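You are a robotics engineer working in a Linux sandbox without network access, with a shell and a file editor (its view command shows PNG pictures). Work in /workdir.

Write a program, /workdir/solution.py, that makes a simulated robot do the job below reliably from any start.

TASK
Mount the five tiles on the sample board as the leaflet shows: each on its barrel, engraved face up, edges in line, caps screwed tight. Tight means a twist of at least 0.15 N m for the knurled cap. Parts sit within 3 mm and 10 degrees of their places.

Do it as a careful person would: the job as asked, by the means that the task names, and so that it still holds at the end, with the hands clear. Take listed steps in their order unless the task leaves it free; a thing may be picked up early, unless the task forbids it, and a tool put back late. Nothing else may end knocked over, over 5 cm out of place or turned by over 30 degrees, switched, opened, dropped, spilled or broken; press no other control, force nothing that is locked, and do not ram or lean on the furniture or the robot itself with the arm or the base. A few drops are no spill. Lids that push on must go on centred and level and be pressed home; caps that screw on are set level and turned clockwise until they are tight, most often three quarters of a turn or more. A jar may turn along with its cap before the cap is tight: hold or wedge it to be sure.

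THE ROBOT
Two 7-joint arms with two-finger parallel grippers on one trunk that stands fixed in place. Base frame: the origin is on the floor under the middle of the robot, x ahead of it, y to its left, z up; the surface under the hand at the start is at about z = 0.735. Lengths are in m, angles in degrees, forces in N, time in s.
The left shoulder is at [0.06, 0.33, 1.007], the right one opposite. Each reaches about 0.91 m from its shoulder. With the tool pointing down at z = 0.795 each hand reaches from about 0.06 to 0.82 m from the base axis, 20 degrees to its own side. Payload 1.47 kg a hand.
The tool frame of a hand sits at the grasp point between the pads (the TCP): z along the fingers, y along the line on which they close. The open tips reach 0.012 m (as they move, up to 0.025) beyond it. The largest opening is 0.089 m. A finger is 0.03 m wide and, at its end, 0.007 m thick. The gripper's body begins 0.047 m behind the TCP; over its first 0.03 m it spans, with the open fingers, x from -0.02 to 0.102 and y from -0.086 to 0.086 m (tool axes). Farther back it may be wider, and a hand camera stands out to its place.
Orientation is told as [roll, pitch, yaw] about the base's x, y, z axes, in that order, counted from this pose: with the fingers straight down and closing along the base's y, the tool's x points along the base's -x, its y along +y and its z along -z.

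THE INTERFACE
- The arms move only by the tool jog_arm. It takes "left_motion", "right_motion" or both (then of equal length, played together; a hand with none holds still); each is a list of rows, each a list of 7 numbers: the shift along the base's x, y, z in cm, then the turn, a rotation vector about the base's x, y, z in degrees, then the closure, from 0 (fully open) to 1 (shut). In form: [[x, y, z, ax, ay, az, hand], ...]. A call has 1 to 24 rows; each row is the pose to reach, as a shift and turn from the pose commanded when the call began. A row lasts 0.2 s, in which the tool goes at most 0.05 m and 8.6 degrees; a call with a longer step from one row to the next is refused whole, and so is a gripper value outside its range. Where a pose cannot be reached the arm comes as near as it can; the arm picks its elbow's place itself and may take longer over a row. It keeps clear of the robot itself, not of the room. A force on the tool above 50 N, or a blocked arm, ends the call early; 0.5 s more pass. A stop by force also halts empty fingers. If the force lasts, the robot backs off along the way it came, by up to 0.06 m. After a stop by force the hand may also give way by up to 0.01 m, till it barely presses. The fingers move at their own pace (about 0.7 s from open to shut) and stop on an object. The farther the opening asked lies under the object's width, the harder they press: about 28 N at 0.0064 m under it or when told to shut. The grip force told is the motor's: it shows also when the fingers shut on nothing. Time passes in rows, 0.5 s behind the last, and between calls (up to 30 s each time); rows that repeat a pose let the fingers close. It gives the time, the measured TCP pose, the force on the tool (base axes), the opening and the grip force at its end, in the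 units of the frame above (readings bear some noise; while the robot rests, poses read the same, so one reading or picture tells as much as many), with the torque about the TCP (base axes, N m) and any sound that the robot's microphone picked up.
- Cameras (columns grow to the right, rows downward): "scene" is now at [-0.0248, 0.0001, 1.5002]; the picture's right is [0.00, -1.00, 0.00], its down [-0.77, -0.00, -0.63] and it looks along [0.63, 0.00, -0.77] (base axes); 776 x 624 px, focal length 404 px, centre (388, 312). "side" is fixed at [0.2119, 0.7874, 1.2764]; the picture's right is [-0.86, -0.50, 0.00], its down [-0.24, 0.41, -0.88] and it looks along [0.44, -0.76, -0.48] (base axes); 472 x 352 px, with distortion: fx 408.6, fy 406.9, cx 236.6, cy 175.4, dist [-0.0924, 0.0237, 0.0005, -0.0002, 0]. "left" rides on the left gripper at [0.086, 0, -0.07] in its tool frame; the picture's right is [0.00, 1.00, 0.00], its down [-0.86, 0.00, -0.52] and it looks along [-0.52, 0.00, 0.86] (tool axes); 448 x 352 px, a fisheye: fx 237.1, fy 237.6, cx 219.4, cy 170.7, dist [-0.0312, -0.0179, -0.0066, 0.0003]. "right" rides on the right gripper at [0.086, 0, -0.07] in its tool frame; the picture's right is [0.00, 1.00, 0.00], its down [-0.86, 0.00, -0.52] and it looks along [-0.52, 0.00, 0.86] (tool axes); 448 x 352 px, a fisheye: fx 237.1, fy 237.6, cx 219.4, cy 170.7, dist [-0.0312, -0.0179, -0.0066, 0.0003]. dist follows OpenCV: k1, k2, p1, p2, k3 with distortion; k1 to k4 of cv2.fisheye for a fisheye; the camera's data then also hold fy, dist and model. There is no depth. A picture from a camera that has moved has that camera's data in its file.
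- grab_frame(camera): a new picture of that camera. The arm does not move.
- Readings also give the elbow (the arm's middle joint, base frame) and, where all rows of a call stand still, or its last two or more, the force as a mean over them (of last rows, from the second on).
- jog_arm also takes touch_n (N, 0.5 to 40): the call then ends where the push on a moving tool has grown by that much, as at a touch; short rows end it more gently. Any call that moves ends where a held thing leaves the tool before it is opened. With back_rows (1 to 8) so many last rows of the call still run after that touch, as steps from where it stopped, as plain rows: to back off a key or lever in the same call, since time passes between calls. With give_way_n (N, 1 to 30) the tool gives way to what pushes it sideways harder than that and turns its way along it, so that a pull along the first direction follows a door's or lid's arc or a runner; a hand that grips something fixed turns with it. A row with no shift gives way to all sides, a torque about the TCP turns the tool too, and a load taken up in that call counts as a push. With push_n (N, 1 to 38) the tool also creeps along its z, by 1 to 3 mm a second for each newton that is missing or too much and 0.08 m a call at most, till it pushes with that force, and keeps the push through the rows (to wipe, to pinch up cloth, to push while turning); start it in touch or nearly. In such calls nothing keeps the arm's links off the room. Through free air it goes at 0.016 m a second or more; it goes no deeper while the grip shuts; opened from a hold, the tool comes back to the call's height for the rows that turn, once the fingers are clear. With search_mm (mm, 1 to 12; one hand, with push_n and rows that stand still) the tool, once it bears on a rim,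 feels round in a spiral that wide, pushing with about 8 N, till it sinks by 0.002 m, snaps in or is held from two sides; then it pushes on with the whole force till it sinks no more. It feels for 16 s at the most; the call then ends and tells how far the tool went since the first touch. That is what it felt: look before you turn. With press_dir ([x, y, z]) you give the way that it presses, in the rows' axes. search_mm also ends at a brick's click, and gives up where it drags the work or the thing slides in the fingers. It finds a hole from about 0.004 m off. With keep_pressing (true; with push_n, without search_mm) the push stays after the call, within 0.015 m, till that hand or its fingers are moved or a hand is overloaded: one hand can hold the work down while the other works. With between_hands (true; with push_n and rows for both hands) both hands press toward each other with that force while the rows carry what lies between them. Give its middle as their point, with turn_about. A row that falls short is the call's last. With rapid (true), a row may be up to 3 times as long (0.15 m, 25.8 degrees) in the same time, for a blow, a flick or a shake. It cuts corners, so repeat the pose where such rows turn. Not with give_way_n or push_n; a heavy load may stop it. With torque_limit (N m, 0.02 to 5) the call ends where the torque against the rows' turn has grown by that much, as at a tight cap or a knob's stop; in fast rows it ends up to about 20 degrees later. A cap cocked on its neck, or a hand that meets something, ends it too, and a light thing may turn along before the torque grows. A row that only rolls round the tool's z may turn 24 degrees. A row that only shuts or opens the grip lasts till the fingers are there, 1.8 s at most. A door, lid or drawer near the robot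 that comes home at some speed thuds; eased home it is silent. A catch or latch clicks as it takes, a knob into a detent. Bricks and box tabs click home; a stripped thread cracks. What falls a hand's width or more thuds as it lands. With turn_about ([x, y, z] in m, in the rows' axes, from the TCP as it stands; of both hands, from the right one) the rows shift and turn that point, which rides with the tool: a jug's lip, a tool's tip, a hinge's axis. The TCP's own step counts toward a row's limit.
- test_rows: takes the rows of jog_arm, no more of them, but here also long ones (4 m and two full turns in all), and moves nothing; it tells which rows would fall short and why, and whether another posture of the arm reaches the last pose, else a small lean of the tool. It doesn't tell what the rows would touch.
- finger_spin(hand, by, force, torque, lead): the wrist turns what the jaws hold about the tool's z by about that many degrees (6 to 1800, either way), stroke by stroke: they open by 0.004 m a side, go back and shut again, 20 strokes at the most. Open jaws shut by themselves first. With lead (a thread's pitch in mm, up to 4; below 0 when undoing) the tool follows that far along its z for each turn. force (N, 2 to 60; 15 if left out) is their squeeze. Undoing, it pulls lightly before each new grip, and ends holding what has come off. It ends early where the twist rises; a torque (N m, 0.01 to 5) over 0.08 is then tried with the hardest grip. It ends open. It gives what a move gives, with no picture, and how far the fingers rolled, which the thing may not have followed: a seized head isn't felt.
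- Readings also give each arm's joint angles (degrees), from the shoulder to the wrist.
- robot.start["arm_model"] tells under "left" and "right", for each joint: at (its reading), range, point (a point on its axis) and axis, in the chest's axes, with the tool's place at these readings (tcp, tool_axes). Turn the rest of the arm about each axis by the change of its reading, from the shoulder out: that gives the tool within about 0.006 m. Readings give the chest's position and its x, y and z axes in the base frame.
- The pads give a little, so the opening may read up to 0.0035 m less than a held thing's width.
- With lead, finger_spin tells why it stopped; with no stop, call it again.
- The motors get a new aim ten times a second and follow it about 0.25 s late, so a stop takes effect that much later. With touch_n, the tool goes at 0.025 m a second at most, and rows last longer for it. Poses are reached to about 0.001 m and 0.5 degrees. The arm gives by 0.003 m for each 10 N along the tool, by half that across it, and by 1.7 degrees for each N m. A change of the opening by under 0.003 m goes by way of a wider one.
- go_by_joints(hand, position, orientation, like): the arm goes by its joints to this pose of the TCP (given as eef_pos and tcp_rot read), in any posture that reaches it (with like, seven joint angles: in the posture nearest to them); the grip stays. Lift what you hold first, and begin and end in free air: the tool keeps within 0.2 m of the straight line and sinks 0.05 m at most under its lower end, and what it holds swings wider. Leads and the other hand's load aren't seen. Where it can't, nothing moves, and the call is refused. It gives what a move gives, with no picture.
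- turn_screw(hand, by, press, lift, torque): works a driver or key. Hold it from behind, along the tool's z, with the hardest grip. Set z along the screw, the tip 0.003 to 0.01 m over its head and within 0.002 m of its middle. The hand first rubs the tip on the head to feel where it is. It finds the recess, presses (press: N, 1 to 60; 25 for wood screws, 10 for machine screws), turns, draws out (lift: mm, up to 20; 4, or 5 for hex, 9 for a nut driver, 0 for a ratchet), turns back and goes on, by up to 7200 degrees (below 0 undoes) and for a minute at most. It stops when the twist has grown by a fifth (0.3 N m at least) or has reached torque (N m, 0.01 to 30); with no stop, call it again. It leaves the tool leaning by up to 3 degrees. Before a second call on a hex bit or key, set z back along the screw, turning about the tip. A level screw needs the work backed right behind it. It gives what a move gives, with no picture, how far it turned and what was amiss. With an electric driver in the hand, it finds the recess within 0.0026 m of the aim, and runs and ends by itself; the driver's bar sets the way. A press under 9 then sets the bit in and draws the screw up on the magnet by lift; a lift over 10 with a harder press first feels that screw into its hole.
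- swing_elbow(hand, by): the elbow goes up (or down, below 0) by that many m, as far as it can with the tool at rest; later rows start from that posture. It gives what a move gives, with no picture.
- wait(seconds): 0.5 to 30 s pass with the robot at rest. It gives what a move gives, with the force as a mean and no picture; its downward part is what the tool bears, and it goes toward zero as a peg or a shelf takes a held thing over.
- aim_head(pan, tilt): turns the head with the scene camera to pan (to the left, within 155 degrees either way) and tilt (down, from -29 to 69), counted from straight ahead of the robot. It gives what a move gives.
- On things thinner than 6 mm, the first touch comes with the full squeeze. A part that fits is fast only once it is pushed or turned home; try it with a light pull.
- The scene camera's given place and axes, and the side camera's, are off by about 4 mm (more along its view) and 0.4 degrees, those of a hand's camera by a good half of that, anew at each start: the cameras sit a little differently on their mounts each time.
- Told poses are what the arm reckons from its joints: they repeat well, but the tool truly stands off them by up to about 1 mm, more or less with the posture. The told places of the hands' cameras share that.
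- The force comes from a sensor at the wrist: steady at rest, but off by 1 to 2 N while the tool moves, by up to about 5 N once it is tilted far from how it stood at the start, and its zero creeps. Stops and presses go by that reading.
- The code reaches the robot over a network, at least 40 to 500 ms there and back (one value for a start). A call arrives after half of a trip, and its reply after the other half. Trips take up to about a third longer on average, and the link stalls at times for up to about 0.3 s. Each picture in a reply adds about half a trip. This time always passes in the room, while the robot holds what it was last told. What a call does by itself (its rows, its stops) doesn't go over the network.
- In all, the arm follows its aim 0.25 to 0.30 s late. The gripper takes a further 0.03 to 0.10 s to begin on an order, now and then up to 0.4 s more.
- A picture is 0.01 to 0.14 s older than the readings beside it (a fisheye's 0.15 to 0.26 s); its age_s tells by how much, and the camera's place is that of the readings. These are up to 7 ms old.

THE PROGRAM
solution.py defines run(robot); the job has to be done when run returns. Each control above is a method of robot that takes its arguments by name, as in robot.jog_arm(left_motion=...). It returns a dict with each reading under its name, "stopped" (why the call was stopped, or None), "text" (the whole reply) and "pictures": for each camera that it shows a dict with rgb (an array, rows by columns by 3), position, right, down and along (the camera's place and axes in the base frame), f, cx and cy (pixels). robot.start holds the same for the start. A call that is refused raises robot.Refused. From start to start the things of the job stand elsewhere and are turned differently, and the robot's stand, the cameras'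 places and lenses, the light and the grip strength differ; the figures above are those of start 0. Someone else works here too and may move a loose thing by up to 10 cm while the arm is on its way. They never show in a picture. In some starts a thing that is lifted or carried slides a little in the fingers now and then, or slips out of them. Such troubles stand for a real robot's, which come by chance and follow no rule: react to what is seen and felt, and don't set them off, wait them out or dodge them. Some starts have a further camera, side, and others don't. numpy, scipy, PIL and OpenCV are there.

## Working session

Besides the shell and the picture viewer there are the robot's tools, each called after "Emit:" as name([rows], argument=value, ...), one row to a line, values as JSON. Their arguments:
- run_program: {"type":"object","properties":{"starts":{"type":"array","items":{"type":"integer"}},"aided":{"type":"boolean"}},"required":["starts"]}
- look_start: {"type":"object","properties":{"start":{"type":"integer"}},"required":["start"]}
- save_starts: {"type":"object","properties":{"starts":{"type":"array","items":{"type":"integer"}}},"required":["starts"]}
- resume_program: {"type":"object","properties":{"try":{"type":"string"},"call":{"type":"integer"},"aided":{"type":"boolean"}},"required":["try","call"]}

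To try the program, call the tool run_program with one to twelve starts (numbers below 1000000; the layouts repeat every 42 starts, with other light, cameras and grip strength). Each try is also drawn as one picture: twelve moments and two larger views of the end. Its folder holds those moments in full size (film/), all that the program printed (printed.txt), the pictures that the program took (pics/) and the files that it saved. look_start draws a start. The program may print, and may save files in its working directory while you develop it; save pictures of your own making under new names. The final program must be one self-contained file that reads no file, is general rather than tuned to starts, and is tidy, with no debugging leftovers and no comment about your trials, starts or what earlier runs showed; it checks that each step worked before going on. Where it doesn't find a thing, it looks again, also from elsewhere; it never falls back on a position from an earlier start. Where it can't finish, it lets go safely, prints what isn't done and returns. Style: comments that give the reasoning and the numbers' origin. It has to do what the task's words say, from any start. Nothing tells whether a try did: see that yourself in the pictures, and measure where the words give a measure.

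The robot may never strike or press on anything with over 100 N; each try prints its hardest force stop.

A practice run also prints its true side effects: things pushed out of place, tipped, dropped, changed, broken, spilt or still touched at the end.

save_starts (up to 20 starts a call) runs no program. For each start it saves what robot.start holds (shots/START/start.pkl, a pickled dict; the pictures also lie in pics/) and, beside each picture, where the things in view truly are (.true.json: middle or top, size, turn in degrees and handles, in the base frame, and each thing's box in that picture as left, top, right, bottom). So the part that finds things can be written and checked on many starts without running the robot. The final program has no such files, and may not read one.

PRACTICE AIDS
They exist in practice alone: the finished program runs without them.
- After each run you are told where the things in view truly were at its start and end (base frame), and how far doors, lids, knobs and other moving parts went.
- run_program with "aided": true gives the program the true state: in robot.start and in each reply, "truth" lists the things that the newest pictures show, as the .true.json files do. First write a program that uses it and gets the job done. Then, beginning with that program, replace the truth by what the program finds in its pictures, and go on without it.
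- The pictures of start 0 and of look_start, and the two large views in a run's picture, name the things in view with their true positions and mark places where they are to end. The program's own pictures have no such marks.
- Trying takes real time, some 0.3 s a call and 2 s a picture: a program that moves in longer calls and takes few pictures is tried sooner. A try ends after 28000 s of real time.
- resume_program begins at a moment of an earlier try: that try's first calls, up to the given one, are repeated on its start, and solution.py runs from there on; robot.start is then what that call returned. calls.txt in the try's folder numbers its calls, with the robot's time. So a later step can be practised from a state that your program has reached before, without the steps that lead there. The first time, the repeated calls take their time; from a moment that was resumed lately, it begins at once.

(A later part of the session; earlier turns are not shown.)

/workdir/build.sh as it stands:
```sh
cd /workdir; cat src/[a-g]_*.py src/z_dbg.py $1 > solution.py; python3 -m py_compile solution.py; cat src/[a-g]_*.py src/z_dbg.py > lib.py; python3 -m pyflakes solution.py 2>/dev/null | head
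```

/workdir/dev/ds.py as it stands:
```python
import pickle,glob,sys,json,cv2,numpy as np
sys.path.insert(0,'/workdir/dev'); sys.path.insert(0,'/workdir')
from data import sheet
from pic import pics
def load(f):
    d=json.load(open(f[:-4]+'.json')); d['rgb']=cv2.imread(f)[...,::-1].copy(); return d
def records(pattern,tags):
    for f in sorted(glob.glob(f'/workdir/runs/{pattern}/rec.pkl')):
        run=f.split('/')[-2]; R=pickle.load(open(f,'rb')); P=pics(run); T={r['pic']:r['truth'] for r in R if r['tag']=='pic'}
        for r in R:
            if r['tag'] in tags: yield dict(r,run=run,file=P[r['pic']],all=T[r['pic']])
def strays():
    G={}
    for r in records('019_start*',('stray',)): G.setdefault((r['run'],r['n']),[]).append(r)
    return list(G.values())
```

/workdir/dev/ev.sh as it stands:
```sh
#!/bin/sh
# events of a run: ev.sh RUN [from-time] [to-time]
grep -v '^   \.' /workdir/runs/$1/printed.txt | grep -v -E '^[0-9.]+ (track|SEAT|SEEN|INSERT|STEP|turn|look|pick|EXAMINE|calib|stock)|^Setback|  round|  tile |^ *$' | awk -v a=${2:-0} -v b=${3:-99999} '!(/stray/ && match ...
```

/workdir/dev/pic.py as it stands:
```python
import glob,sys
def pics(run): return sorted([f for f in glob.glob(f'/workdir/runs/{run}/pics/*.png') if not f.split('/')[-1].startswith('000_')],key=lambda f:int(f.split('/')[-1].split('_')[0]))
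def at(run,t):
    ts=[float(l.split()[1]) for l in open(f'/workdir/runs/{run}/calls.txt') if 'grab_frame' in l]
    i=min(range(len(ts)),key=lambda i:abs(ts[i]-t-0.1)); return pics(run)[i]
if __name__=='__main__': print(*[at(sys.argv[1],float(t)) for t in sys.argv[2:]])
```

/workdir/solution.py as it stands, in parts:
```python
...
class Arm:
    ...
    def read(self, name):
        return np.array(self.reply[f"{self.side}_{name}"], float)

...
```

```bash
cd /workdir/dev; (timeout 1500 python3 x8.py '02[234]_start*' > /tmp/x8.txt 2>&1 &); timeout 570 python3 x3.py '025_start188' round 1100 1700 2>&1 | cut -c1-170
```

```text
start188 1177 cap 0.32 [ 0.605 -0.127  0.746] 90 []
start188 1184 cap 0.64 [ 0.628 -0.008  0.753] 0 [([0.63, -0.009, 0.756], 0)]
start188 1229 cap 0.32 [ 0.603 -0.119  0.743] 90 []
start188 1275 cap 0.31 [ 0.604 -0.124  0.749] 90 []
start188 1327 cap 0.30 [ 0.602 -0.116  0.743] 90 []
start188 1374 cap 0.34 [ 0.664 -0.094  0.779] 23 []
start188 1382 cap 0.64 [ 0.628 -0.008  0.754] 0 [([0.63, -0.009, 0.756], 0)]
start188 1404 cap 0.49 [ 0.612 -0.039  0.754] 0 [([0.613, -0.038, 0.756], 0)]
start188 1431 cap 0.32 [ 0.594 -0.018  0.758] 90 [([0.526, -0.039, 0.742], 0)]
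start188 1633 cap 0.25 [0.67  0.132 0.778] 51 []
start188 1641 cap 0.59 [0.669 0.109 0.791] 0 [([0.669, 0.109, 0.792], 0)]
start188 1667 cap 0.29 [0.621 0.192 0.757] 90 [([0.676, 0.275, 0.742], 0)]
```

```bash
cd /workdir; cat dev/mkhook.py; cat /tmp/x8.txt | awk '{print $7}' | sort -n | head -5; wc -l /tmp/x8.txt; grep -c SETBACK /tmp/x8.txt; ls shots | tr '\n' ' '
```

```text
"""usage: mkhook.py drop starts -- undo starts  -> dev/hook.py (practice only)"""
import sys,json,glob
def C(a): return [[t for t in json.load(open(glob.glob(f'/workdir/shots/{int(s)%42}/pics/*scene.true.json')[0]))['things'] if 'board' in t['name']][0]['centre'][:2] for s in a]
a=sys.argv[1:]+['--']; i=a.index('--')
open('/workdir/dev/hook.py','w').write('DROP_BOARDS=%r\nUNDO_BOARDS=%r\n'%(C(a[:i]),C([x for x in a[i:] if x!='--']))+open('/workdir/dev/hook0.py').read())
0.979
0.981
0.986
0.989
0.989
29 /tmp/x8.txt
0
0 1 10 11 12 13 14 15 16 17 18 19 2 20 21 22 23 24 25 26 27 28 29 3 30 31 32 33 34 35 36 37 38 39 4 5 6 7 8 9 
```

```bash
cd /workdir; python3 dev/mkhook.py 222 223 224 225 226 227 229 231 232 -- 235 237 238; head -2 dev/hook.py; sh build.sh dev/hook.py; python3 -c "import ast;ast.parse(open('solution.py').read())"; sleep 400; cat /tmp/x8.txt | awk '{print $7}' | sort -n | head -5; wc -l /tmp/x8.txt; grep -c SETBACK /tmp/x8.txt
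```

```text
DROP_BOARDS=[[0.467, 0.081], [0.54, 0.145], [0.601, -0.003], [0.679, 0.111], [0.592, 0.187], [0.504, 0.251], [0.442, 0.211], [0.567, -0.098], [0.608, 0.203]]
UNDO_BOARDS=[[0.649, 0.145], [0.605, 0.12], [0.647, 0.063]]
0.862
0.946
0.952
0.959
0.961
89 /tmp/x8.txt
0
```

Emit:
run_program(starts=[222,223,224,225,226,227,229,231,232,235,237,238], aided=true)

```text
start 222: the program ran to its end; ended at 1284 s after 839 calls; force stops 0; side effects: none; picture: runs/026_start222/film.png
truly, at the start (base frame, m): grey sample board middle [0.467, 0.081, 0.763], turned -163.0 degrees; short barrel middle [0.641, 0.53, 0.742], turned 156.0 degrees; white tile middle [0.459, 0.501, 0.739], turned -150.0 degrees; tall barrel middle [0.456, 0.382, 0.749], turned 93.0 degrees; red tile middle [0.572, 0.488, 0.739], turned -167.0 degrees; short barrel middle [0.556, -0.228, 0.742], turned -168.0 degrees; beige tile middle [0.535, -0.376, 0.739], turned -74.0 degrees; tall barrel middle [0.424, -0.116, 0.749], turned -21.0 degrees; teal tile middle [0.426, 0.26, 0.739], turned 149.0 degrees; short barrel middle [0.64, -0.179, 0.742], turned -160.0 degrees; black tile middle [0.523, -0.119, 0.739], turned -1.0 degrees; knurled cap middle [0.658, 0.253, 0.742], turned 102.0 degrees; knurled cap middle [0.353, 0.333, 0.742], turned 117.0 degrees; knurled cap middle [0.319, -0.196, 0.742], turned -90.0 degrees; knurled cap middle [0.341, -0.089, 0.742], turned -65.0 degrees; knurled cap middle [0.607, -0.083, 0.742], turned 17.0 degrees
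truly, at the end (base frame, m): grey sample board middle [0.465, 0.081, 0.763], turned -163.0 degrees; short barrel middle [0.581, 0.126, 0.756], turned 64.0 degrees; white tile middle [0.581, 0.126, 0.767], turned 137.0 degrees; tall barrel middle [0.414, 0.038, 0.763], turned 13.0 degrees; red tile middle [0.532, 0.074, 0.781], turned 136.0 degrees; short barrel middle [0.344, 0.054, 0.756], turned -176.0 degrees; beige tile middle [0.462, 0.09, 0.767], turned 16.0 degrees; tall barrel middle [0.532, 0.073, 0.763], turned 29.0 degrees; teal tile middle [0.414, 0.037, 0.781], turned 137.0 degrees; short barrel middle [0.463, 0.09, 0.756], turned -67.0 degrees; black tile middle [0.344, 0.054, 0.767], turned 76.0 degrees; knurled cap middle [0.581, 0.126, 0.782], turned 0.0 degrees; knurled cap middle [0.533, 0.073, 0.796], turned 43.0 degrees; knurled cap middle [0.344, 0.054, 0.782], turned -91.0 degrees; knurled cap middle [0.463, 0.09, 0.782], turned -107.0 degrees; knurled cap middle [0.414, 0.037, 0.796], turned 152.0 degrees

start 223: the program ran to its end; ended at 1319 s after 845 calls; force stops 0; side effects: none; picture: runs/026_start223/film.png
truly, at the start (base frame, m): grey sample board middle [0.54, 0.145, 0.763], turned -88.0 degrees; short barrel middle [0.421, 0.376, 0.742], turned 157.0 degrees; white tile middle [0.526, 0.408, 0.739], turned 137.0 degrees; tall barrel middle [0.426, 0.311, 0.749], turned -64.0 degrees; red tile middle [0.653, 0.419, 0.739], turned -158.0 degrees; short barrel middle [0.483, -0.209, 0.742], turned 41.0 degrees; beige tile middle [0.703, -0.219, 0.739], turned -28.0 degrees; tall barrel middle [0.421, -0.214, 0.749], turned 165.0 degrees; teal tile middle [0.483, 0.621, 0.739], turned -154.0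 degrees; short barrel middle [0.375, -0.085, 0.742], turned 100.0 degrees; black tile middle [0.544, -0.117, 0.739], turned 73.0 degrees; knurled cap middle [0.661, 0.289, 0.742], turned 56.0 degrees; knurled cap middle [0.794, 0.377, 0.742], turned 11.0 degrees; knurled cap middle [0.409, 0.172, 0.742], turned 92.0 degrees; knurled cap middle [0.724, -0.053, 0.742], turned -22.0 degrees; knurled cap middle [0.62, -0.224, 0.742], turned -97.0 degrees
truly, at the end (base frame, m): grey sample board middle [0.54, 0.146, 0.763], turned -88.0 degrees; short barrel middle [0.526, 0.269, 0.756], turned 152.0 degrees; white tile middle [0.526, 0.27, 0.767], turned 93.0 degrees; tall barrel middle [0.565, 0.209, 0.763], turned -59.0 degrees; red tile middle [0.564, 0.209, 0.781], turned 153.0 degrees; short barrel middle [0.536, 0.021, 0.756], turned 98.0 degrees; beige tile middle [0.531, 0.146, 0.767], turned -27.0 degrees; tall barrel middle [0.569, 0.085, 0.763], turned 69.0 degrees; teal tile middle [0.569, 0.085, 0.781], turned -88.0 degrees; short barrel middle [0.531, 0.146, 0.756], turned 159.0 degrees; black tile middle [0.536, 0.022, 0.767], turned -28.0 degrees; knurled cap middle [0.526, 0.269, 0.782], turned 59.0 degrees; knurled cap middle [0.569, 0.085, 0.796], turned 18.0 degrees; knurled cap middle [0.531, 0.146, 0.782], turned 4.0 degrees; knurled cap middle [0.564, 0.209, 0.796], turned -40.0 degrees; knurled cap middle [0.536, 0.022, 0.782], turned -104.0 degrees

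start 224: the program ran to its end; ended at 2584 s after 1699 calls; force stops 0; side effects: none; picture: runs/026_start224/film.png
truly, at the start (base frame, m): grey sample board middle [0.601, -0.003, 0.763], turned -95.0 degrees; short barrel middle [0.468, 0.31, 0.742], turned -82.0 degrees; white tile middle [0.608, 0.243, 0.739], turned 166.0 degrees; tall barrel middle [0.43, 0.107, 0.749], turned 102.0 degrees; red tile middle [0.559, 0.373, 0.739], turned -29.0 degrees; short barrel middle [0.484, -0.28, 0.742], turned 89.0 degrees; beige tile middle [0.773, -0.294, 0.739], turned -167.0 degrees; tall barrel middle [0.49, 0.011, 0.749], turned 96.0 degrees; teal tile middle [0.577, 0.518, 0.739], turned -93.0 degrees; short barrel middle [0.461, -0.368, 0.742], turned -4.0 degrees; black tile middle [0.645, -0.312, 0.739], turned -59.0 degrees; knurled cap middle [0.48, 0.423, 0.742], turned 151.0 degrees; knurled cap middle [0.696, 0.261, 0.742], turned 24.0 degrees; knurled cap middle [0.529, -0.453, 0.742], turned -62.0 degrees; knurled cap middle [0.546, -0.294, 0.742], turned 127.0 degrees; knurled cap middle [0.458, -0.086, 0.742], turned 34.0 degrees
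truly, at the end (base frame, m): grey sample board middle [0.59, -0.01, 0.763], turned -95.0 degrees; short barrel middle [0.591, 0.114, 0.756], turned -84.0 degrees; white tile middle [0.608, 0.243, 0.739], turned 166.0 degrees; tall barrel middle [0.43, 0.107, 0.749], turned 102.0 degrees; red tile middle [0.559, 0.373, 0.739], turned -29.0 degrees; short barrel middle [0.571, 0.009, 0.761], turned 87.0 degrees; beige tile middle [0.773, -0.294, 0.739], turned -167.0 degrees; tall barrel middle [0.49, 0.011, 0.749], turned 96.0 degrees; teal tile middle [0.577, 0.518, 0.739], turned -93.0 degrees; short barrel middle [0.581, -0.01, 0.776], turned 5.0 degrees; black tile middle [0.647, -0.311, 0.739], turned -59.0 degrees; knurled cap middle [0.483, 0.485, 0.742], turned 152.0 degrees; knurled cap middle [0.696, 0.261, 0.742], turned 24.0 degrees; knurled cap middle [0.529, -0.453, 0.742], turned -62.0 degrees; knurled cap middle [0.546, -0.294, 0.742], turned 127.0 degrees; knurled cap middle [0.458, -0.086, 0.742], turned 34.0 degrees

start 225: the program ran to its end; ended at 2652 s after 1394 calls; force stops 1, the hardest at 50 N; side effects: hex cap on the floor; picture: runs/026_start225/film.png
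truly, at the start (base frame, m): grey sample board middle [0.679, 0.111, 0.763], turned -92.0 degrees; short barrel middle [0.614, 0.335, 0.742], turned -108.0 degrees; white tile middle [0.544, 0.206, 0.739], turned 33.0 degrees; tall barrel middle [0.62, 0.503, 0.749], turned -55.0 degrees; red tile middle [0.878, 0.337, 0.739], turned -57.0 degrees; short barrel middle [0.548, -0.128, 0.742], turned 97.0 degrees; beige tile middle [0.631, -0.436, 0.739], turned 47.0 degrees; tall barrel middle [0.539, 0.082, 0.749], turned -65.0 degrees; teal tile middle [0.484, 0.391, 0.739], turned 106.0 degrees; short barrel middle [0.657, -0.293, 0.742], turned -138.0 degrees; black tile middle [0.764, -0.311, 0.739], turned -76.0 degrees; knurled cap middle [0.665, 0.597, 0.742], turned -44.0 degrees; knurled cap middle [0.466, 0.295, 0.742], turned 73.0 degrees; knurled cap middle [0.595, -0.342, 0.742], turned 96.0 degrees; knurled cap middle [0.541, -0.211, 0.742], turned 8.0 degrees; knurled cap middle [0.599, -0.251, 0.742], turned -117.0 degrees
truly, at the end (base frame, m): grey sample board middle [0.677, 0.111, 0.763], turned -92.0 degrees; short barrel middle [0.673, 0.235, 0.756], turned -88.0 degrees; white tile middle [0.673, 0.235, 0.767], turned 32.0 degrees; tall barrel middle [0.702, 0.048, 0.763], turned -76.0 degrees; red tile middle [0.707, 0.172, 0.781], turned -153.0 degrees; short barrel middle [0.668, 0.112, 0.756], turned 136.0 degrees; beige tile middle [0.668, 0.111, 0.767], turned 87.0 degrees; tall barrel middle [0.707, 0.171, 0.763], turned -73.0 degrees; teal tile middle [0.702, 0.047, 0.781], turned 87.0 degrees; short barrel middle [0.663, -0.012, 0.756], turned -145.0 degrees; black tile middle [0.664, -0.013, 0.767], turned 26.0 degrees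; knurled cap middle [0.654, 0.236, 0.782], turned 76.0 degrees; knurled cap middle [1.102, 1.103, 0.011], turned -122.0 degrees; knurled cap middle [0.668, 0.111, 0.782], turned 45.0 degrees; knurled cap middle [0.663, -0.013, 0.782], turned -131.0 degrees

start 226: the program ran to its end; ended at 1517 s after 973 calls; force stops 0; side effects: none; picture: runs/026_start226/film.png
truly, at the start (base frame, m): grey sample board middle [0.592, 0.187, 0.763], turned 91.0 degrees; short barrel middle [0.394, 0.309, 0.742], turned -126.0 degrees; white tile middle [0.66, 0.503, 0.739], turned -58.0 degrees; tall barrel middle [0.508, 0.44, 0.749], turned -2.0 degrees; red tile middle [0.404, 0.377, 0.739], turned -89.0 degrees; short barrel middle [0.523, -0.355, 0.742], turned -41.0 degrees; beige tile middle [0.453, -0.152, 0.739], turned -19.0 degrees; tall barrel middle [0.562, -0.028, 0.749], turned 13.0 degrees; teal tile middle [0.436, 0.487, 0.739], turned 174.0 degrees; short barrel middle [0.444, -0.251, 0.742], turned 40.0 degrees; black tile middle [0.608, -0.333, 0.739], turned 160.0 degrees; knurled cap middle [0.393, 0.178, 0.742], turned -88.0 degrees; knurled cap middle [0.5, 0.629, 0.742], turned -176.0 degrees; knurled cap middle [0.467, -0.021, 0.742], turned 65.0 degrees; knurled cap middle [0.646, -0.186, 0.742], turned 159.0 degrees; knurled cap middle [0.482, 0.106, 0.742], turned -74.0 degrees
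truly, at the end (base frame, m): grey sample board middle [0.592, 0.188, 0.763], turned 91.0 degrees; short barrel middle [0.603, 0.064, 0.756], turned -121.0 degrees; white tile middle [0.603, 0.064, 0.767], turned -89.0 degrees; tall barrel middle [0.564, 0.249, 0.763], turned -90.0 degrees; red tile middle [0.566, 0.125, 0.781], turned -149.0 degrees; short barrel middle [0.599, 0.312, 0.756], turned 87.0 degrees; beige tile middle [0.601, 0.188, 0.767], turned -30.0 degrees; tall barrel middle [0.566, 0.125, 0.763], turned 74.0 degrees; teal tile middle [0.564, 0.249, 0.781], turned 151.0 degrees; short barrel middle [0.601, 0.187, 0.756], turned 98.0 degrees; black tile middle [0.599, 0.312, 0.767], turned -149.0 degrees; knurled cap middle [0.601, 0.188, 0.782], turned 168.0 degrees; knurled cap middle [0.599, 0.312, 0.782], turned 155.0 degrees; knurled cap middle [0.602, 0.064, 0.782], turned 58.0 degrees; knurled cap middle [0.564, 0.249, 0.796], turned -160.0 degrees; knurled cap middle [0.565, 0.125, 0.796], turned 56.0 degrees

start 227: the program ran to its end; ended at 1382 s after 975 calls; force stops 0; side effects: none; picture: runs/026_start227/film.png
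truly, at the start (base frame, m): grey sample board middle [0.503, 0.252, 0.763], turned 90.0 degrees; short barrel middle [0.648, 0.291, 0.742], turned 91.0 degrees; white tile middle [0.504, 0.483, 0.739], turned -139.0 degrees; tall barrel middle [0.603, 0.412, 0.749], turned 70.0 degrees; red tile middle [0.816, 0.434, 0.739], turned -75.0 degrees; short barrel middle [0.559, -0.157, 0.742], turned 110.0 degrees; beige tile middle [0.649, -0.144, 0.739], turned -51.0 degrees; tall barrel middle [0.708, 0.212, 0.749], turned -62.0 degrees; teal tile middle [0.484, 0.652, 0.739], turned -110.0 degrees; short barrel middle [0.503, -0.06, 0.742], turned 95.0 degrees; black tile middle [0.668, 0.001, 0.739], turned 154.0 degrees; knurled cap middle [0.636, 0.467, 0.742], turned 70.0 degrees; knurled cap middle [0.5, 0.573, 0.742], turned -140.0 degrees; knurled cap middle [0.579, -0.056, 0.742], turned 60.0 degrees; knurled cap middle [0.645, 0.093, 0.742], turned 179.0 degrees; knurled cap middle [0.476, -0.272, 0.742], turned 69.0 degrees
truly, at the end (base frame, m): grey sample board middle [0.503, 0.251, 0.763], turned 90.0 degrees; short barrel middle [0.513, 0.252, 0.756], turned 106.0 degrees; white tile middle [0.513, 0.127, 0.767], turned -90.0 degrees; tall barrel middle [0.476, 0.313, 0.763], turned 62.0 degrees; red tile middle [0.477, 0.189, 0.781], turned -89.0 degrees; short barrel middle [0.512, 0.375, 0.756], turned 156.0 degrees; beige tile middle [0.512, 0.251, 0.767], turned -30.0 degrees; tall barrel middle [0.477, 0.189, 0.763], turned -93.0 degrees; teal tile middle [0.461, 0.32, 0.775], turned -129.0 degrees; short barrel middle [0.514, 0.127, 0.756], turned 137.0 degrees; black tile middle [0.511, 0.376, 0.767], turned -88.0 degrees; knurled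 cap middle [0.636, 0.467, 0.742], turned 70.0 degrees; knurled cap middle [0.5, 0.573, 0.742], turned -140.0 degrees; knurled cap middle [0.579, -0.056, 0.742], turned 60.0 degrees; knurled cap middle [0.645, 0.093, 0.742], turned 179.0 degrees; knurled cap middle [0.476, -0.272, 0.742], turned 69.0 degrees

start 229: the program ran to its end; ended at 2108 s after 1460 calls; force stops 0; side effects: none; picture: runs/026_start229/film.png
truly, at the start (base frame, m): grey sample board middle [0.442, 0.211, 0.763], turned 92.0 degrees; short barrel middle [0.602, 0.512, 0.742], turned 19.0 degrees; white tile middle [0.635, 0.116, 0.739], turned 31.0 degrees; tall barrel middle [0.612, 0.457, 0.749], turned -62.0 degrees; red tile middle [0.608, 0.354, 0.739], turned 18.0 degrees; short barrel middle [0.551, -0.161, 0.742], turned -86.0 degrees; beige tile middle [0.41, -0.161, 0.739], turned -85.0 degrees; tall barrel middle [0.45, -0.225, 0.749], turned -112.0 degrees; teal tile middle [0.468, 0.53, 0.739], turned -101.0 degrees; short barrel middle [0.42, -0.007, 0.742], turned 144.0 degrees; black tile middle [0.665, -0.188, 0.739], turned 159.0 degrees; knurled cap middle [0.498, 0.683, 0.742], turned 126.0 degrees; knurled cap middle [0.42, 0.425, 0.742], turned -49.0 degrees; knurled cap middle [0.331, 0.111, 0.742], turned 124.0 degrees; knurled cap middle [0.603, -0.114, 0.742], turned 16.0 degrees; knurled cap middle [0.57, 0.013, 0.742], turned 99.0 degrees
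truly, at the end (base frame, m): grey sample board middle [0.437, 0.211, 0.763], turned 92.0 degrees; short barrel middle [0.446, 0.211, 0.756], turned 1.0 degrees; white tile middle [0.45, 0.088, 0.767], turned 32.0 degrees; tall barrel middle [0.412, 0.148, 0.763], turned 15.0 degrees; red tile middle [0.412, 0.148, 0.781], turned -29.0 degrees; short barrel middle [0.442, 0.335, 0.756], turned -80.0 degrees; beige tile middle [0.445, 0.211, 0.767], turned -89.0 degrees; tall barrel middle [0.408, 0.272, 0.763], turned -56.0 degrees; teal tile middle [0.408, 0.272, 0.781], turned -148.0 degrees; short barrel middle [0.45, 0.087, 0.756], turned -168.0 degrees; black tile middle [0.442, 0.335, 0.767], turned 152.0 degrees; knurled cap middle [0.441, 0.335, 0.782], turned 92.0 degrees; knurled cap middle [0.425, 0.288, 0.756], turned 71.0 degrees; knurled cap middle [0.45, 0.087, 0.782], turned 169.0 degrees; knurled cap middle [0.412, 0.148, 0.796], turned 49.0 degrees; knurled cap middle [0.446, 0.211, 0.782], turned 134.0 degrees

start 231: the program ran to its end; ended at 1945 s after 1179 calls; force stops 0; side effects: none; picture: runs/026_start231/film.png
truly, at the start (base frame, m): grey sample board middle [0.567, -0.098, 0.763], turned 91.0 degrees; short barrel middle [0.577, 0.329, 0.742], turned -178.0 degrees; white tile middle [0.559, 0.433, 0.739], turned -143.0 degrees; tall barrel middle [0.669, 0.087, 0.749], turned -126.0 degrees; red tile middle [0.566, 0.553, 0.739], turned -84.0 degrees; short barrel middle [0.546, -0.402, 0.742], turned 123.0 degrees; beige tile middle [0.709, -0.178, 0.739], turned -70.0 degrees; tall barrel middle [0.78, -0.344, 0.749], turned -159.0 degrees; teal tile middle [0.417, 0.0, 0.739], turned -171.0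 degrees; short barrel middle [0.491, -0.377, 0.742], turned 34.0 degrees; black tile middle [0.715, -0.016, 0.739], turned 158.0 degrees; knurled cap middle [0.662, 0.269, 0.742], turned 34.0 degrees; knurled cap middle [0.493, 0.286, 0.742], turned 176.0 degrees; knurled cap middle [0.4, -0.285, 0.742], turned 58.0 degrees; knurled cap middle [0.346, -0.235, 0.742], turned 3.0 degrees; knurled cap middle [0.414, -0.093, 0.742], turned -44.0 degrees
truly, at the end (base frame, m): grey sample board middle [0.561, -0.1, 0.763], turned 92.0 degrees; short barrel middle [0.565, 0.024, 0.756], turned -107.0 degrees; white tile middle [0.575, -0.224, 0.767], turned 153.0 degrees; tall barrel middle [0.536, -0.163, 0.763], turned -91.0 degrees; red tile middle [0.536, -0.163, 0.781], turned -148.0 degrees; short barrel middle [0.57, -0.1, 0.756], turned 134.0 degrees; beige tile middle [0.57, -0.1, 0.767], turned -28.0 degrees; tall barrel middle [0.532, -0.039, 0.763], turned -156.0 degrees; teal tile middle [0.532, -0.039, 0.781], turned 152.0 degrees; short barrel middle [0.575, -0.224, 0.756], turned 44.0 degrees; black tile middle [0.565, 0.024, 0.767], turned 152.0 degrees; knurled cap middle [0.565, 0.024, 0.782], turned 44.0 degrees; knurled cap middle [0.536, -0.163, 0.796], turned 170.0 degrees; knurled cap middle [0.57, -0.1, 0.782], turned 46.0 degrees; knurled cap middle [0.532, -0.039, 0.796], turned -42.0 degrees; knurled cap middle [0.575, -0.224, 0.782], turned -72.0 degrees

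start 232: the program ran to its end; ended at 1276 s after 857 calls; force stops 0; side effects: none; picture: runs/026_start232/film.png
truly, at the start (base frame, m): grey sample board middle [0.608, 0.203, 0.763], turned -90.0 degrees; short barrel middle [0.685, 0.608, 0.742], turned 69.0 degrees; white tile middle [0.735, 0.27, 0.739], turned 120.0 degrees; tall barrel middle [0.451, 0.34, 0.749], turned -144.0 degrees; red tile middle [0.466, 0.505, 0.739], turned -60.0 degrees; short barrel middle [0.439, -0.211, 0.742], turned -141.0 degrees; beige tile middle [0.734, 0.042, 0.739], turned -165.0 degrees; tall barrel middle [0.53, -0.178, 0.749], turned -140.0 degrees; teal tile middle [0.685, 0.519, 0.739], turned 174.0 degrees; short barrel middle [0.55, -0.017, 0.742], turned -111.0 degrees; black tile middle [0.53, -0.089, 0.739], turned -164.0 degrees; knurled cap middle [0.385, 0.459, 0.742], turned -56.0 degrees; knurled cap middle [0.655, 0.446, 0.742], turned 80.0 degrees; knurled cap middle [0.717, -0.087, 0.742], turned -70.0 degrees; knurled cap middle [0.457, 0.233, 0.742], turned 169.0 degrees; knurled cap middle [0.472, 0.061, 0.742], turned -115.0 degrees
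truly, at the end (base frame, m): grey sample board middle [0.605, 0.201, 0.763], turned -90.0 degrees; short barrel middle [0.597, 0.325, 0.756], turned 45.0 degrees; white tile middle [0.596, 0.325, 0.767], turned 154.0 degrees; tall barrel middle [0.632, 0.263, 0.763], turned -131.0 degrees; red tile middle [0.633, 0.263, 0.781], turned -90.0 degrees; short barrel middle [0.597, 0.077, 0.756], turned -86.0 degrees; beige tile middle [0.597, 0.201, 0.767], turned 150.0 degrees; tall barrel middle [0.633, 0.139, 0.763], turned -78.0 degrees; teal tile middle [0.633, 0.139, 0.781], turned 30.0 degrees; short barrel middle [0.596, 0.201, 0.756], turned -90.0 degrees; black tile middle [0.597, 0.077, 0.767], turned -150.0 degrees; knurled cap middle [0.632, 0.139, 0.796], turned -77.0 degrees; knurled cap middle [0.597, 0.325, 0.782], turned 14.0 degrees; knurled cap middle [0.633, 0.263, 0.796], turned -15.0 degrees; knurled cap middle [0.596, 0.201, 0.782], turned -131.0 degrees; knurled cap middle [0.596, 0.077, 0.782], turned -75.0 degrees

start 235: the program ran to its end; ended at 2311 s after 1314 calls; force stops 0; side effects: none; picture: runs/026_start235/film.png
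truly, at the start (base frame, m): grey sample board middle [0.649, 0.145, 0.763], turned -164.0 degrees; short barrel middle [0.609, 0.538, 0.742], turned -15.0 degrees; white tile middle [0.738, 0.703, 0.739], turned -108.0 degrees; tall barrel middle [0.569, 0.371, 0.749], turned -59.0 degrees; red tile middle [0.727, 0.455, 0.739], turned 96.0 degrees; short barrel middle [0.573, -0.121, 0.742], turned 56.0 degrees; beige tile middle [0.66, -0.163, 0.739], turned 29.0 degrees; tall barrel middle [0.796, -0.135, 0.749], turned 109.0 degrees; teal tile middle [0.529, 0.58, 0.739], turned 81.0 degrees; short barrel middle [0.523, -0.167, 0.742], turned -114.0 degrees; black tile middle [0.89, -0.237, 0.739], turned 170.0 degrees; knurled cap middle [0.734, 0.316, 0.742], turned -133.0 degrees; knurled cap middle [0.521, 0.326, 0.742], turned 54.0 degrees; knurled cap middle [0.803, -0.242, 0.742], turned 22.0 degrees; knurled cap middle [0.485, -0.03, 0.742], turned 57.0 degrees; knurled cap middle [0.546, -0.281, 0.742], turned -141.0 degrees
truly, at the end (base frame, m): grey sample board middle [0.642, 0.147, 0.763], turned -164.0 degrees; short barrel middle [0.521, 0.122, 0.756], turned -111.0 degrees; white tile middle [0.759, 0.19, 0.767], turned -165.0 degrees; tall barrel middle [0.709, 0.138, 0.763], turned -139.0 degrees; red tile middle [0.709, 0.139, 0.781], turned -44.0 degrees; short barrel middle [0.759, 0.19, 0.756], turned 43.0 degrees; beige tile middle [0.64, 0.155, 0.767], turned 15.0 degrees; tall barrel middle [0.59, 0.104, 0.763], turned -158.0 degrees; teal tile middle [0.59, 0.104, 0.781], turned 76.0 degrees; short barrel middle [0.64, 0.155, 0.756], turned -142.0 degrees; black tile middle [0.521, 0.121, 0.767], turned -104.0 degrees;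 knurled cap middle [0.759, 0.19, 0.778], turned -101.0 degrees; knurled cap middle [0.64, 0.156, 0.778], turned -45.0 degrees; knurled cap middle [0.59, 0.104, 0.792], turned -94.0 degrees; knurled cap middle [0.52, 0.122, 0.778], turned 6.0 degrees; knurled cap middle [0.709, 0.138, 0.792], turned -33.0 degrees

start 237: the program ran to its end; ended at 1892 s after 1252 calls; force stops 0; side effects: none; picture: runs/026_start237/film.png
truly, at the start (base frame, m): grey sample board middle [0.605, 0.12, 0.763], turned 54.0 degrees; short barrel middle [0.696, 0.34, 0.742], turned -56.0 degrees; white tile middle [0.687, 0.507, 0.739], turned 149.0 degrees; tall barrel middle [0.536, 0.493, 0.749], turned -104.0 degrees; red tile middle [0.542, 0.385, 0.739], turned -103.0 degrees; short barrel middle [0.612, -0.238, 0.742], turned -118.0 degrees; beige tile middle [0.757, -0.4, 0.739], turned -147.0 degrees; tall barrel middle [0.602, -0.096, 0.749], turned -76.0 degrees; teal tile middle [0.57, 0.615, 0.739], turned -1.0 degrees; short barrel middle [0.529, -0.365, 0.742], turned 28.0 degrees; black tile middle [0.459, -0.228, 0.739], turned 119.0 degrees; knurled cap middle [0.47, 0.338, 0.742], turned -14.0 degrees; knurled cap middle [0.854, 0.333, 0.742], turned -150.0 degrees; knurled cap middle [0.416, -0.024, 0.742], turned 108.0 degrees; knurled cap middle [0.561, -0.177, 0.742], turned 69.0 degrees; knurled cap middle [0.612, -0.183, 0.742], turned -68.0 degrees
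truly, at the end (base frame, m): grey sample board middle [0.601, 0.123, 0.763], turned 54.0 degrees; short barrel middle [0.535, 0.016, 0.756], turned -93.0 degrees; white tile middle [0.536, 0.017, 0.767], turned 55.0 degrees; tall barrel middle [0.615, 0.189, 0.763], turned -159.0 degrees; red tile middle [0.543, 0.088, 0.781], turned -125.0 degrees; short barrel middle [0.608, 0.117, 0.756], turned -164.0 degrees; beige tile middle [0.608, 0.117, 0.767], turned -126.0 degrees; tall barrel middle [0.543, 0.088, 0.763], turned -74.0 degrees; teal tile middle [0.614, 0.189, 0.781], turned -67.0 degrees; short barrel middle [0.68, 0.218, 0.756], turned 53.0 degrees; black tile middle [0.68, 0.218, 0.767], turned 113.0 degrees; knurled cap middle [0.608, 0.118, 0.778], turned -78.0 degrees; knurled cap middle [0.68, 0.218, 0.778], turned 147.0 degrees; knurled cap middle [0.536, 0.017, 0.778], turned 88.0 degrees; knurled cap middle [0.542, 0.088, 0.792], turned 13.0 degrees; knurled cap middle [0.615, 0.189, 0.792], turned 103.0 degrees

start 238: the program ran to its end; ended at 2505 s after 1530 calls; force stops 0; side effects: none; picture: runs/026_start238/film.png
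truly, at the start (base frame, m): grey sample board middle [0.647, 0.063, 0.763], turned -6.0 degrees; short barrel middle [0.519, 0.522, 0.742], turned 122.0 degrees; white tile middle [0.788, 0.223, 0.739], turned 45.0 degrees; tall barrel middle [0.621, 0.233, 0.749], turned 49.0 degrees; red tile middle [0.762, 0.398, 0.739], turned 62.0 degrees; short barrel middle [0.7, -0.216, 0.742], turned -148.0 degrees; beige tile middle [0.702, -0.316, 0.739], turned 154.0 degrees; tall barrel middle [0.467, -0.231, 0.749], turned -33.0 degrees; teal tile middle [0.691, 0.205, 0.739], turned 80.0 degrees; short barrel middle [0.81, -0.135, 0.742], turned -74.0 degrees; black tile middle [0.613, -0.194, 0.739], turned 53.0 degrees; knurled cap middle [0.588, 0.487, 0.742], turned -149.0 degrees; knurled cap middle [0.632, 0.421, 0.742], turned 75.0 degrees; knurled cap middle [0.771, -0.417, 0.742], turned -67.0 degrees; knurled cap middle [0.512, -0.069, 0.742], turned 59.0 degrees; knurled cap middle [0.619, -0.11, 0.742], turned -23.0 degrees
truly, at the end (base frame, m): grey sample board middle [0.639, 0.068, 0.763], turned -7.0 degrees; short barrel middle [0.515, 0.074, 0.756], turned 3.0 degrees; white tile middle [0.515, 0.074, 0.767], turned -7.0 degrees; tall barrel middle [0.581, 0.102, 0.763], turned -38.0 degrees; red tile middle [0.581, 0.102, 0.781], turned -67.0 degrees; short barrel middle [0.639, 0.059, 0.756], turned -76.0 degrees; beige tile middle [0.638, 0.059, 0.767], turned -67.0 degrees; tall barrel middle [0.704, 0.087, 0.763], turned -75.0 degrees; teal tile middle [0.704, 0.087, 0.781], turned 113.0 degrees; short barrel middle [0.761, 0.044, 0.756], turned -97.0 degrees; black tile middle [0.761, 0.044, 0.767], turned 53.0 degrees; knurled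 cap middle [0.581, 0.102, 0.792], turned 159.0 degrees; knurled cap middle [0.761, 0.044, 0.778], turned 76.0 degrees; knurled cap middle [0.704, 0.087, 0.792], turned 124.0 degrees; knurled cap middle [0.515, 0.074, 0.778], turned 162.0 degrees; knurled cap middle [0.638, 0.059, 0.778], turned 70.0 degrees
```

```bash
cd /workdir; for s in 224 227; do echo ==== $s; W=150 sh dev/ev.sh 026_start$s | grep -v -E 'DOWN|TWIST' | head -75; done
```

```text
==== 224
DROP MODE {('cap', 'white'), ('red', 'red'), ('cap', 'red'), ('tall barrel', 'red'), ('short barrel', 'beige'), ('beige', 'beige'), ('cap', 'beige')}
121.4 DROPPED short barrel t 1 (((0.582, 0.007, 0.761), 90))
121.4 SETBACK the short barrel has slipped out of the fingers
229.3 SETBACK the short barrel does not go onto its stud
237.5 put down short barrel [0.4650 -0.3550] lean 0 above 1.985 [-12.40 11.70 8.30 142.60 -3.80 25.70 2.60] : the force on the tool changed by as mu
272.2 SEARCH sink 5.903 err [-2.55 -0.24] relative [-2.52 -0.44]
295.1 SETBACK the short barrel does not go onto its stud
303.3 put down short barrel [0.4650 -0.3550] lean 0 above 1.985 [-11.00 11.90 7.20 142.30 -3.10 26.20 2.20] : the force on the tool changed by as mu
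354.5 SETBACK the short barrel does not go onto its stud
364.0 put down short barrel [0.4650 -0.3550] lean 0 above 2.385 [-10.80 11.90 6.90 142.20 -3.00 26.30 2.50] : the force on the tool changed by as mu
414.2 SETBACK the short barrel does not go onto its stud
423.8 put down short barrel [0.4650 -0.3550] lean 0 above 1.885 [-10.80 11.80 6.80 142.60 -3.30 25.60 2.30] : the force on the tool changed by as mu
474.6 SETBACK the short barrel does not go onto its stud
484.4 put down short barrel [0.4650 -0.3550] lean 0 above 1.777 [-10.80 11.80 6.90 142.70 -3.20 25.50 2.30] : the force on the tool changed by as mu
532.8 SETBACK the short barrel does not go onto its stud
542.4 put down short barrel [0.4650 -0.3550] lean 0 above 2.866 [-11.10 11.50 7.10 142.70 -3.60 25.90 2.30] : the force on the tool changed by as mu
593.2 SETBACK the short barrel does not go onto its stud
602.7 put down short barrel [0.4650 -0.3550] lean 0 above 2.066 [-10.80 11.80 6.80 142.50 -3.40 25.90 2.60] : the force on the tool changed by as mu
654.0 SETBACK the short barrel does not go onto its stud
663.4 put down short barrel [0.4650 -0.3550] lean 0 above 1.666 [-10.60 11.60 6.80 143.00 -3.20 25.30 2.30] : the force on the tool changed by as mu
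711.8 SETBACK the short barrel does not go onto its stud
719.7 put down short barrel [0.4650 -0.3400] lean 0 above 1.966 [-10.20 11.70 8.20 142.70 -3.60 25.80 2.70] : the force on the tool changed by as mu
769.6 SETBACK the short barrel does not go onto its stud
777.6 put down short barrel [0.4650 -0.3400] lean 0 above 1.666 [-10.20 11.80 8.20 142.60 -3.50 25.80 2.20] : the force on the tool changed by as mu
827.3 SETBACK the short barrel does not go onto its stud
836.6 put down short barrel [0.4650 -0.3400] lean 0 above 2.366 [-10.30 11.70 8.50 142.50 -3.80 26.00 3.00] : the force on the tool changed by as mu
887.9 SETBACK the short barrel does not go onto its stud
897.5 put down short barrel [0.4650 -0.3400] lean 0 above 1.866 [-10.00 11.70 8.10 142.60 -4.70 26.10 3.90] : the force on the tool changed by as mu
1117.5   stray short barrel score 0.507 [0.6456 -0.3129 0.7390] [279.04 0.00 44.42]
1117.5 GRASP right short barrel [0.6456 -0.3129] 0.735 [0.0000 0.0000 1.0000] swing -1.677 lean 0 width 0.024 gap 0.065
1124.8   touch above 5.587
1127.1 SETBACK the fingers did not close on the short barrel
1307.5   stray short barrel score 0.484 [0.6450 -0.3123 0.7390] [103.33 0.00 10.00]
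1307.5 GRASP right short barrel [0.6450 -0.3123] 0.735 [0.0000 0.0000 1.0000] swing 18.269 lean 0 width 0.024 gap 0.060
1315.4   touch above 5.787
1317.8 SETBACK the fingers did not close on the short barrel
1495.7   stray short barrel score 0.507 [0.6455 -0.3127 0.7390] [277.86 0.00 45.28]
1495.7 GRASP right short barrel [0.6455 -0.3127] 0.735 [0.0000 0.0000 1.0000] swing -21.695 lean 0 width 0.024 gap 0.063
1503.6   touch above 5.587
1505.9 SETBACK the fingers did not close on the short barrel
1664.9   stray short barrel score 0.421 [0.5265 -0.4564 0.7477] [287.44 -6.17 63.93]
1697.8   stray short barrel score 0.496 [0.6277 -0.3175 0.7440] [212.79 90.00 65.88]
1697.8 GRASP right short barrel [0.6277 -0.3175] 0.735 [0.8406 0.5416 -0.0000] swing 31.527 lean -12 width 0.024 gap 0.046
1706.1   touch above 5.413
1708.4 SETBACK the fingers did not close on the short barrel
1898.5   stray short barrel score 0.512 [0.6277 -0.3171 0.7447] [33.38 90.00 5.95]
1898.5 GRASP right short barrel [0.6277 -0.3171] 0.735 [0.8350 0.5503 0.0000] swing 32.083 lean 0 width 0.024 gap 0.035
1907.0   touch above 5.687
1909.1 SETBACK the fingers did not close on the short barrel
2096.5   stray short barrel score 0.487 [0.6274 -0.3172 0.7445] [34.24 90.00 36.90]
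2096.5 GRASP right short barrel [0.6274 -0.3172] 0.735 [0.8267 0.5627 0.0000] swing -57.047 lean 0 width 0.014 gap 0.041
2105.9   touch above 6.287
2108.2 SETBACK the fingers did not close on the short barrel
2291.7   stray short barrel score 0.453 [0.6326 -0.2983 0.7449] [151.53 90.00 7.14]
2351.2   stray short barrel score 0.502 [0.4776 0.4238 0.7390] [204.30 0.00 61.95]
2351.2 GRASP left short barrel [0.4776 0.4238] 0.735 [0.0000 0.0000 1.0000] swing 7.336 lean 0 width 0.024 gap 0.033
2366.4 put down short barrel [0.4800 0.4850] lean 0 above 2.133 [-25.50 17.50 5.00 133.70 -2.80 28.50 1.80]  the force on the tool changed by as muc
Giving up: no short barrel is to be found
Not done: short barrel for the black tile, tall barrel for the red tile, tall barrel for the teal tile, white tile, beige tile, black tile, red tile, 
==== 227
DROP MODE {('cap', 'beige'), ('teal', 'teal'), ('short barrel', 'beige'), ('tall barrel', 'red'), ('cap', 'white'), ('cap', 'red'), ('white', 'white')
66.0 SEARCH sink 28.898 err [-0.7601 0.2085] relative [-0.7587 0.2137]
82.2 DROPPED short barrel t 0.032 (((0.662, 0.289, 0.747), 90))
82.2 SETBACK the short barrel has slipped out of the fingers
108.4   stray short barrel score 0.629 [0.6618 0.2898 0.7487] [352.74 90.00 36.44]
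108.4 GRASP left short barrel [0.6618 0.2898] 0.739 [0.9920 -0.1264 0.0000] swing -3.444 lean -12 width 0.024 gap 0.027
126.8 put down short barrel [0.6600 0.5450] lean 62 above 3.149 [-9.00 52.40 -12.70 125.20 -2.80 -59.00 11.40]  the force on the tool changed by as mu
221.3 SEARCH sink 28.900 err [-0.7818 -0.5682] relative [-0.7863 -0.5620]
234.2 DROPPED tall barrel t 0.090 (((0.683, 0.196, 0.747), 90))
234.2 SETBACK the tall barrel has slipped out of the fingers
277.3   stray tall barrel score 0.677 [0.6827 0.1963 0.7483] [44.65 90.00 43.78]
277.3 GRASP left tall barrel [0.6827 0.1963] 0.738 [0.7114 0.7028 0.0000] swing 56.766 lean -12 width 0.024 gap 0.027
297.3 put down tall barrel [0.5250 0.0200] lean 62 above 10.360 [52.80 49.60 -20.30 140.60 -2.80 -70.10 17.20]  the force on the tool changed by as mu
364.7 SEARCH sink 43.098 err [-0.96 -1.64] relative [-0.97 -1.63]
378.4 DROPPED white t 0.944 (((0.536, 0.183, 0.753), 180))
378.4 SETBACK the white has slipped out of the fingers
405.2   stray white score 0.819 [0.5343 0.1832 0.7540] [326.79 0.00 54.17]
405.2 GRASP left white [0.5343 0.1832] 0.749 [-0.0000 0.0000 1.0000] swing 38.155 lean 0 width 0.054 gap 0.013
420.5 put down white [0.6600 0.2450] lean 0 above 2.681 [-22.00 49.10 38.10 91.80 -36.40 52.00 21.40]  the force on the tool changed by as muc
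427.0 GRASP left white [0.6599 0.2448] 0.735 [-0.0000 -0.0000 -1.0000] swing 0.155 lean -22 width 0.054 gap 0.024
445.9 put down white [0.4950 -0.0100] lean 80 above -1.960 [55.20 64.70 -16.60 133.20 6.80 -94.60 16.80] 
477.2 SETBACK the white has slipped out of the fingers
498.8   stray white score 0.834 [0.4679 0.0512 0.7410] [37.90 0.00 12.56]
498.8 GRASP left white [0.4679 0.0512] 0.736 [0.0000 0.0000 1.0000] swing -35.189 lean 0 width 0.054 gap 0.011
515.4 put down white [0.4650 -0.1150] lean 0 above 3.581 [24.30 46.90 29.50 90.40 -28.20 50.20 16.40]  the force on the tool changed by as muc
572.0 put down beige [0.5400 -0.1450] lean 0 above 2.081 [-3.80 30.00 25.40 117.70 -20.70 36.60 14.30] : the force on the tool changed by as mu
622.6 SETBACK the black has slipped out of the fingers
713.7 put down red [0.6750 0.3350] lean 15 above 2.046 [-23.40 39.70 23.80 106.00 -33.00 24.80 22.40]  the force on the tool changed by as muc
735.7 SEARCH sink 15.199 err [-0.9007 0.4328] relative [-0.9971 -0.0659]
751.1 SETBACK the teal has slipped out of the fingers
808.0 DROPPED teal t 0.005 (((0.490, 0.662, 0.739), 0))
808.0 SETBACK the teal has slipped out of the fingers
887.1 SETBACK the teal has slipped out of the fingers
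909.5   stray teal score 0.576 [0.4863 0.3447 0.7701] [66.05 37.22 27.71]
909.5 GRASP left teal [0.4863 0.3447] 0.760 [0.2455 0.5528 0.7963] swing 37.491 lean 0 width 0.054 gap 0.007
919.7 SETBACK the teal has slipped out of the fingers
1177.7   stray teal score 0.430 [0.6243 0.2277 0.8024] [180.17 44.97 31.49]
Giving up: no teal is to be found
Not done: teal tile, cap for the white tile, cap for the beige tile, cap for the black tile, cap for the red tile, cap for the teal tile
```

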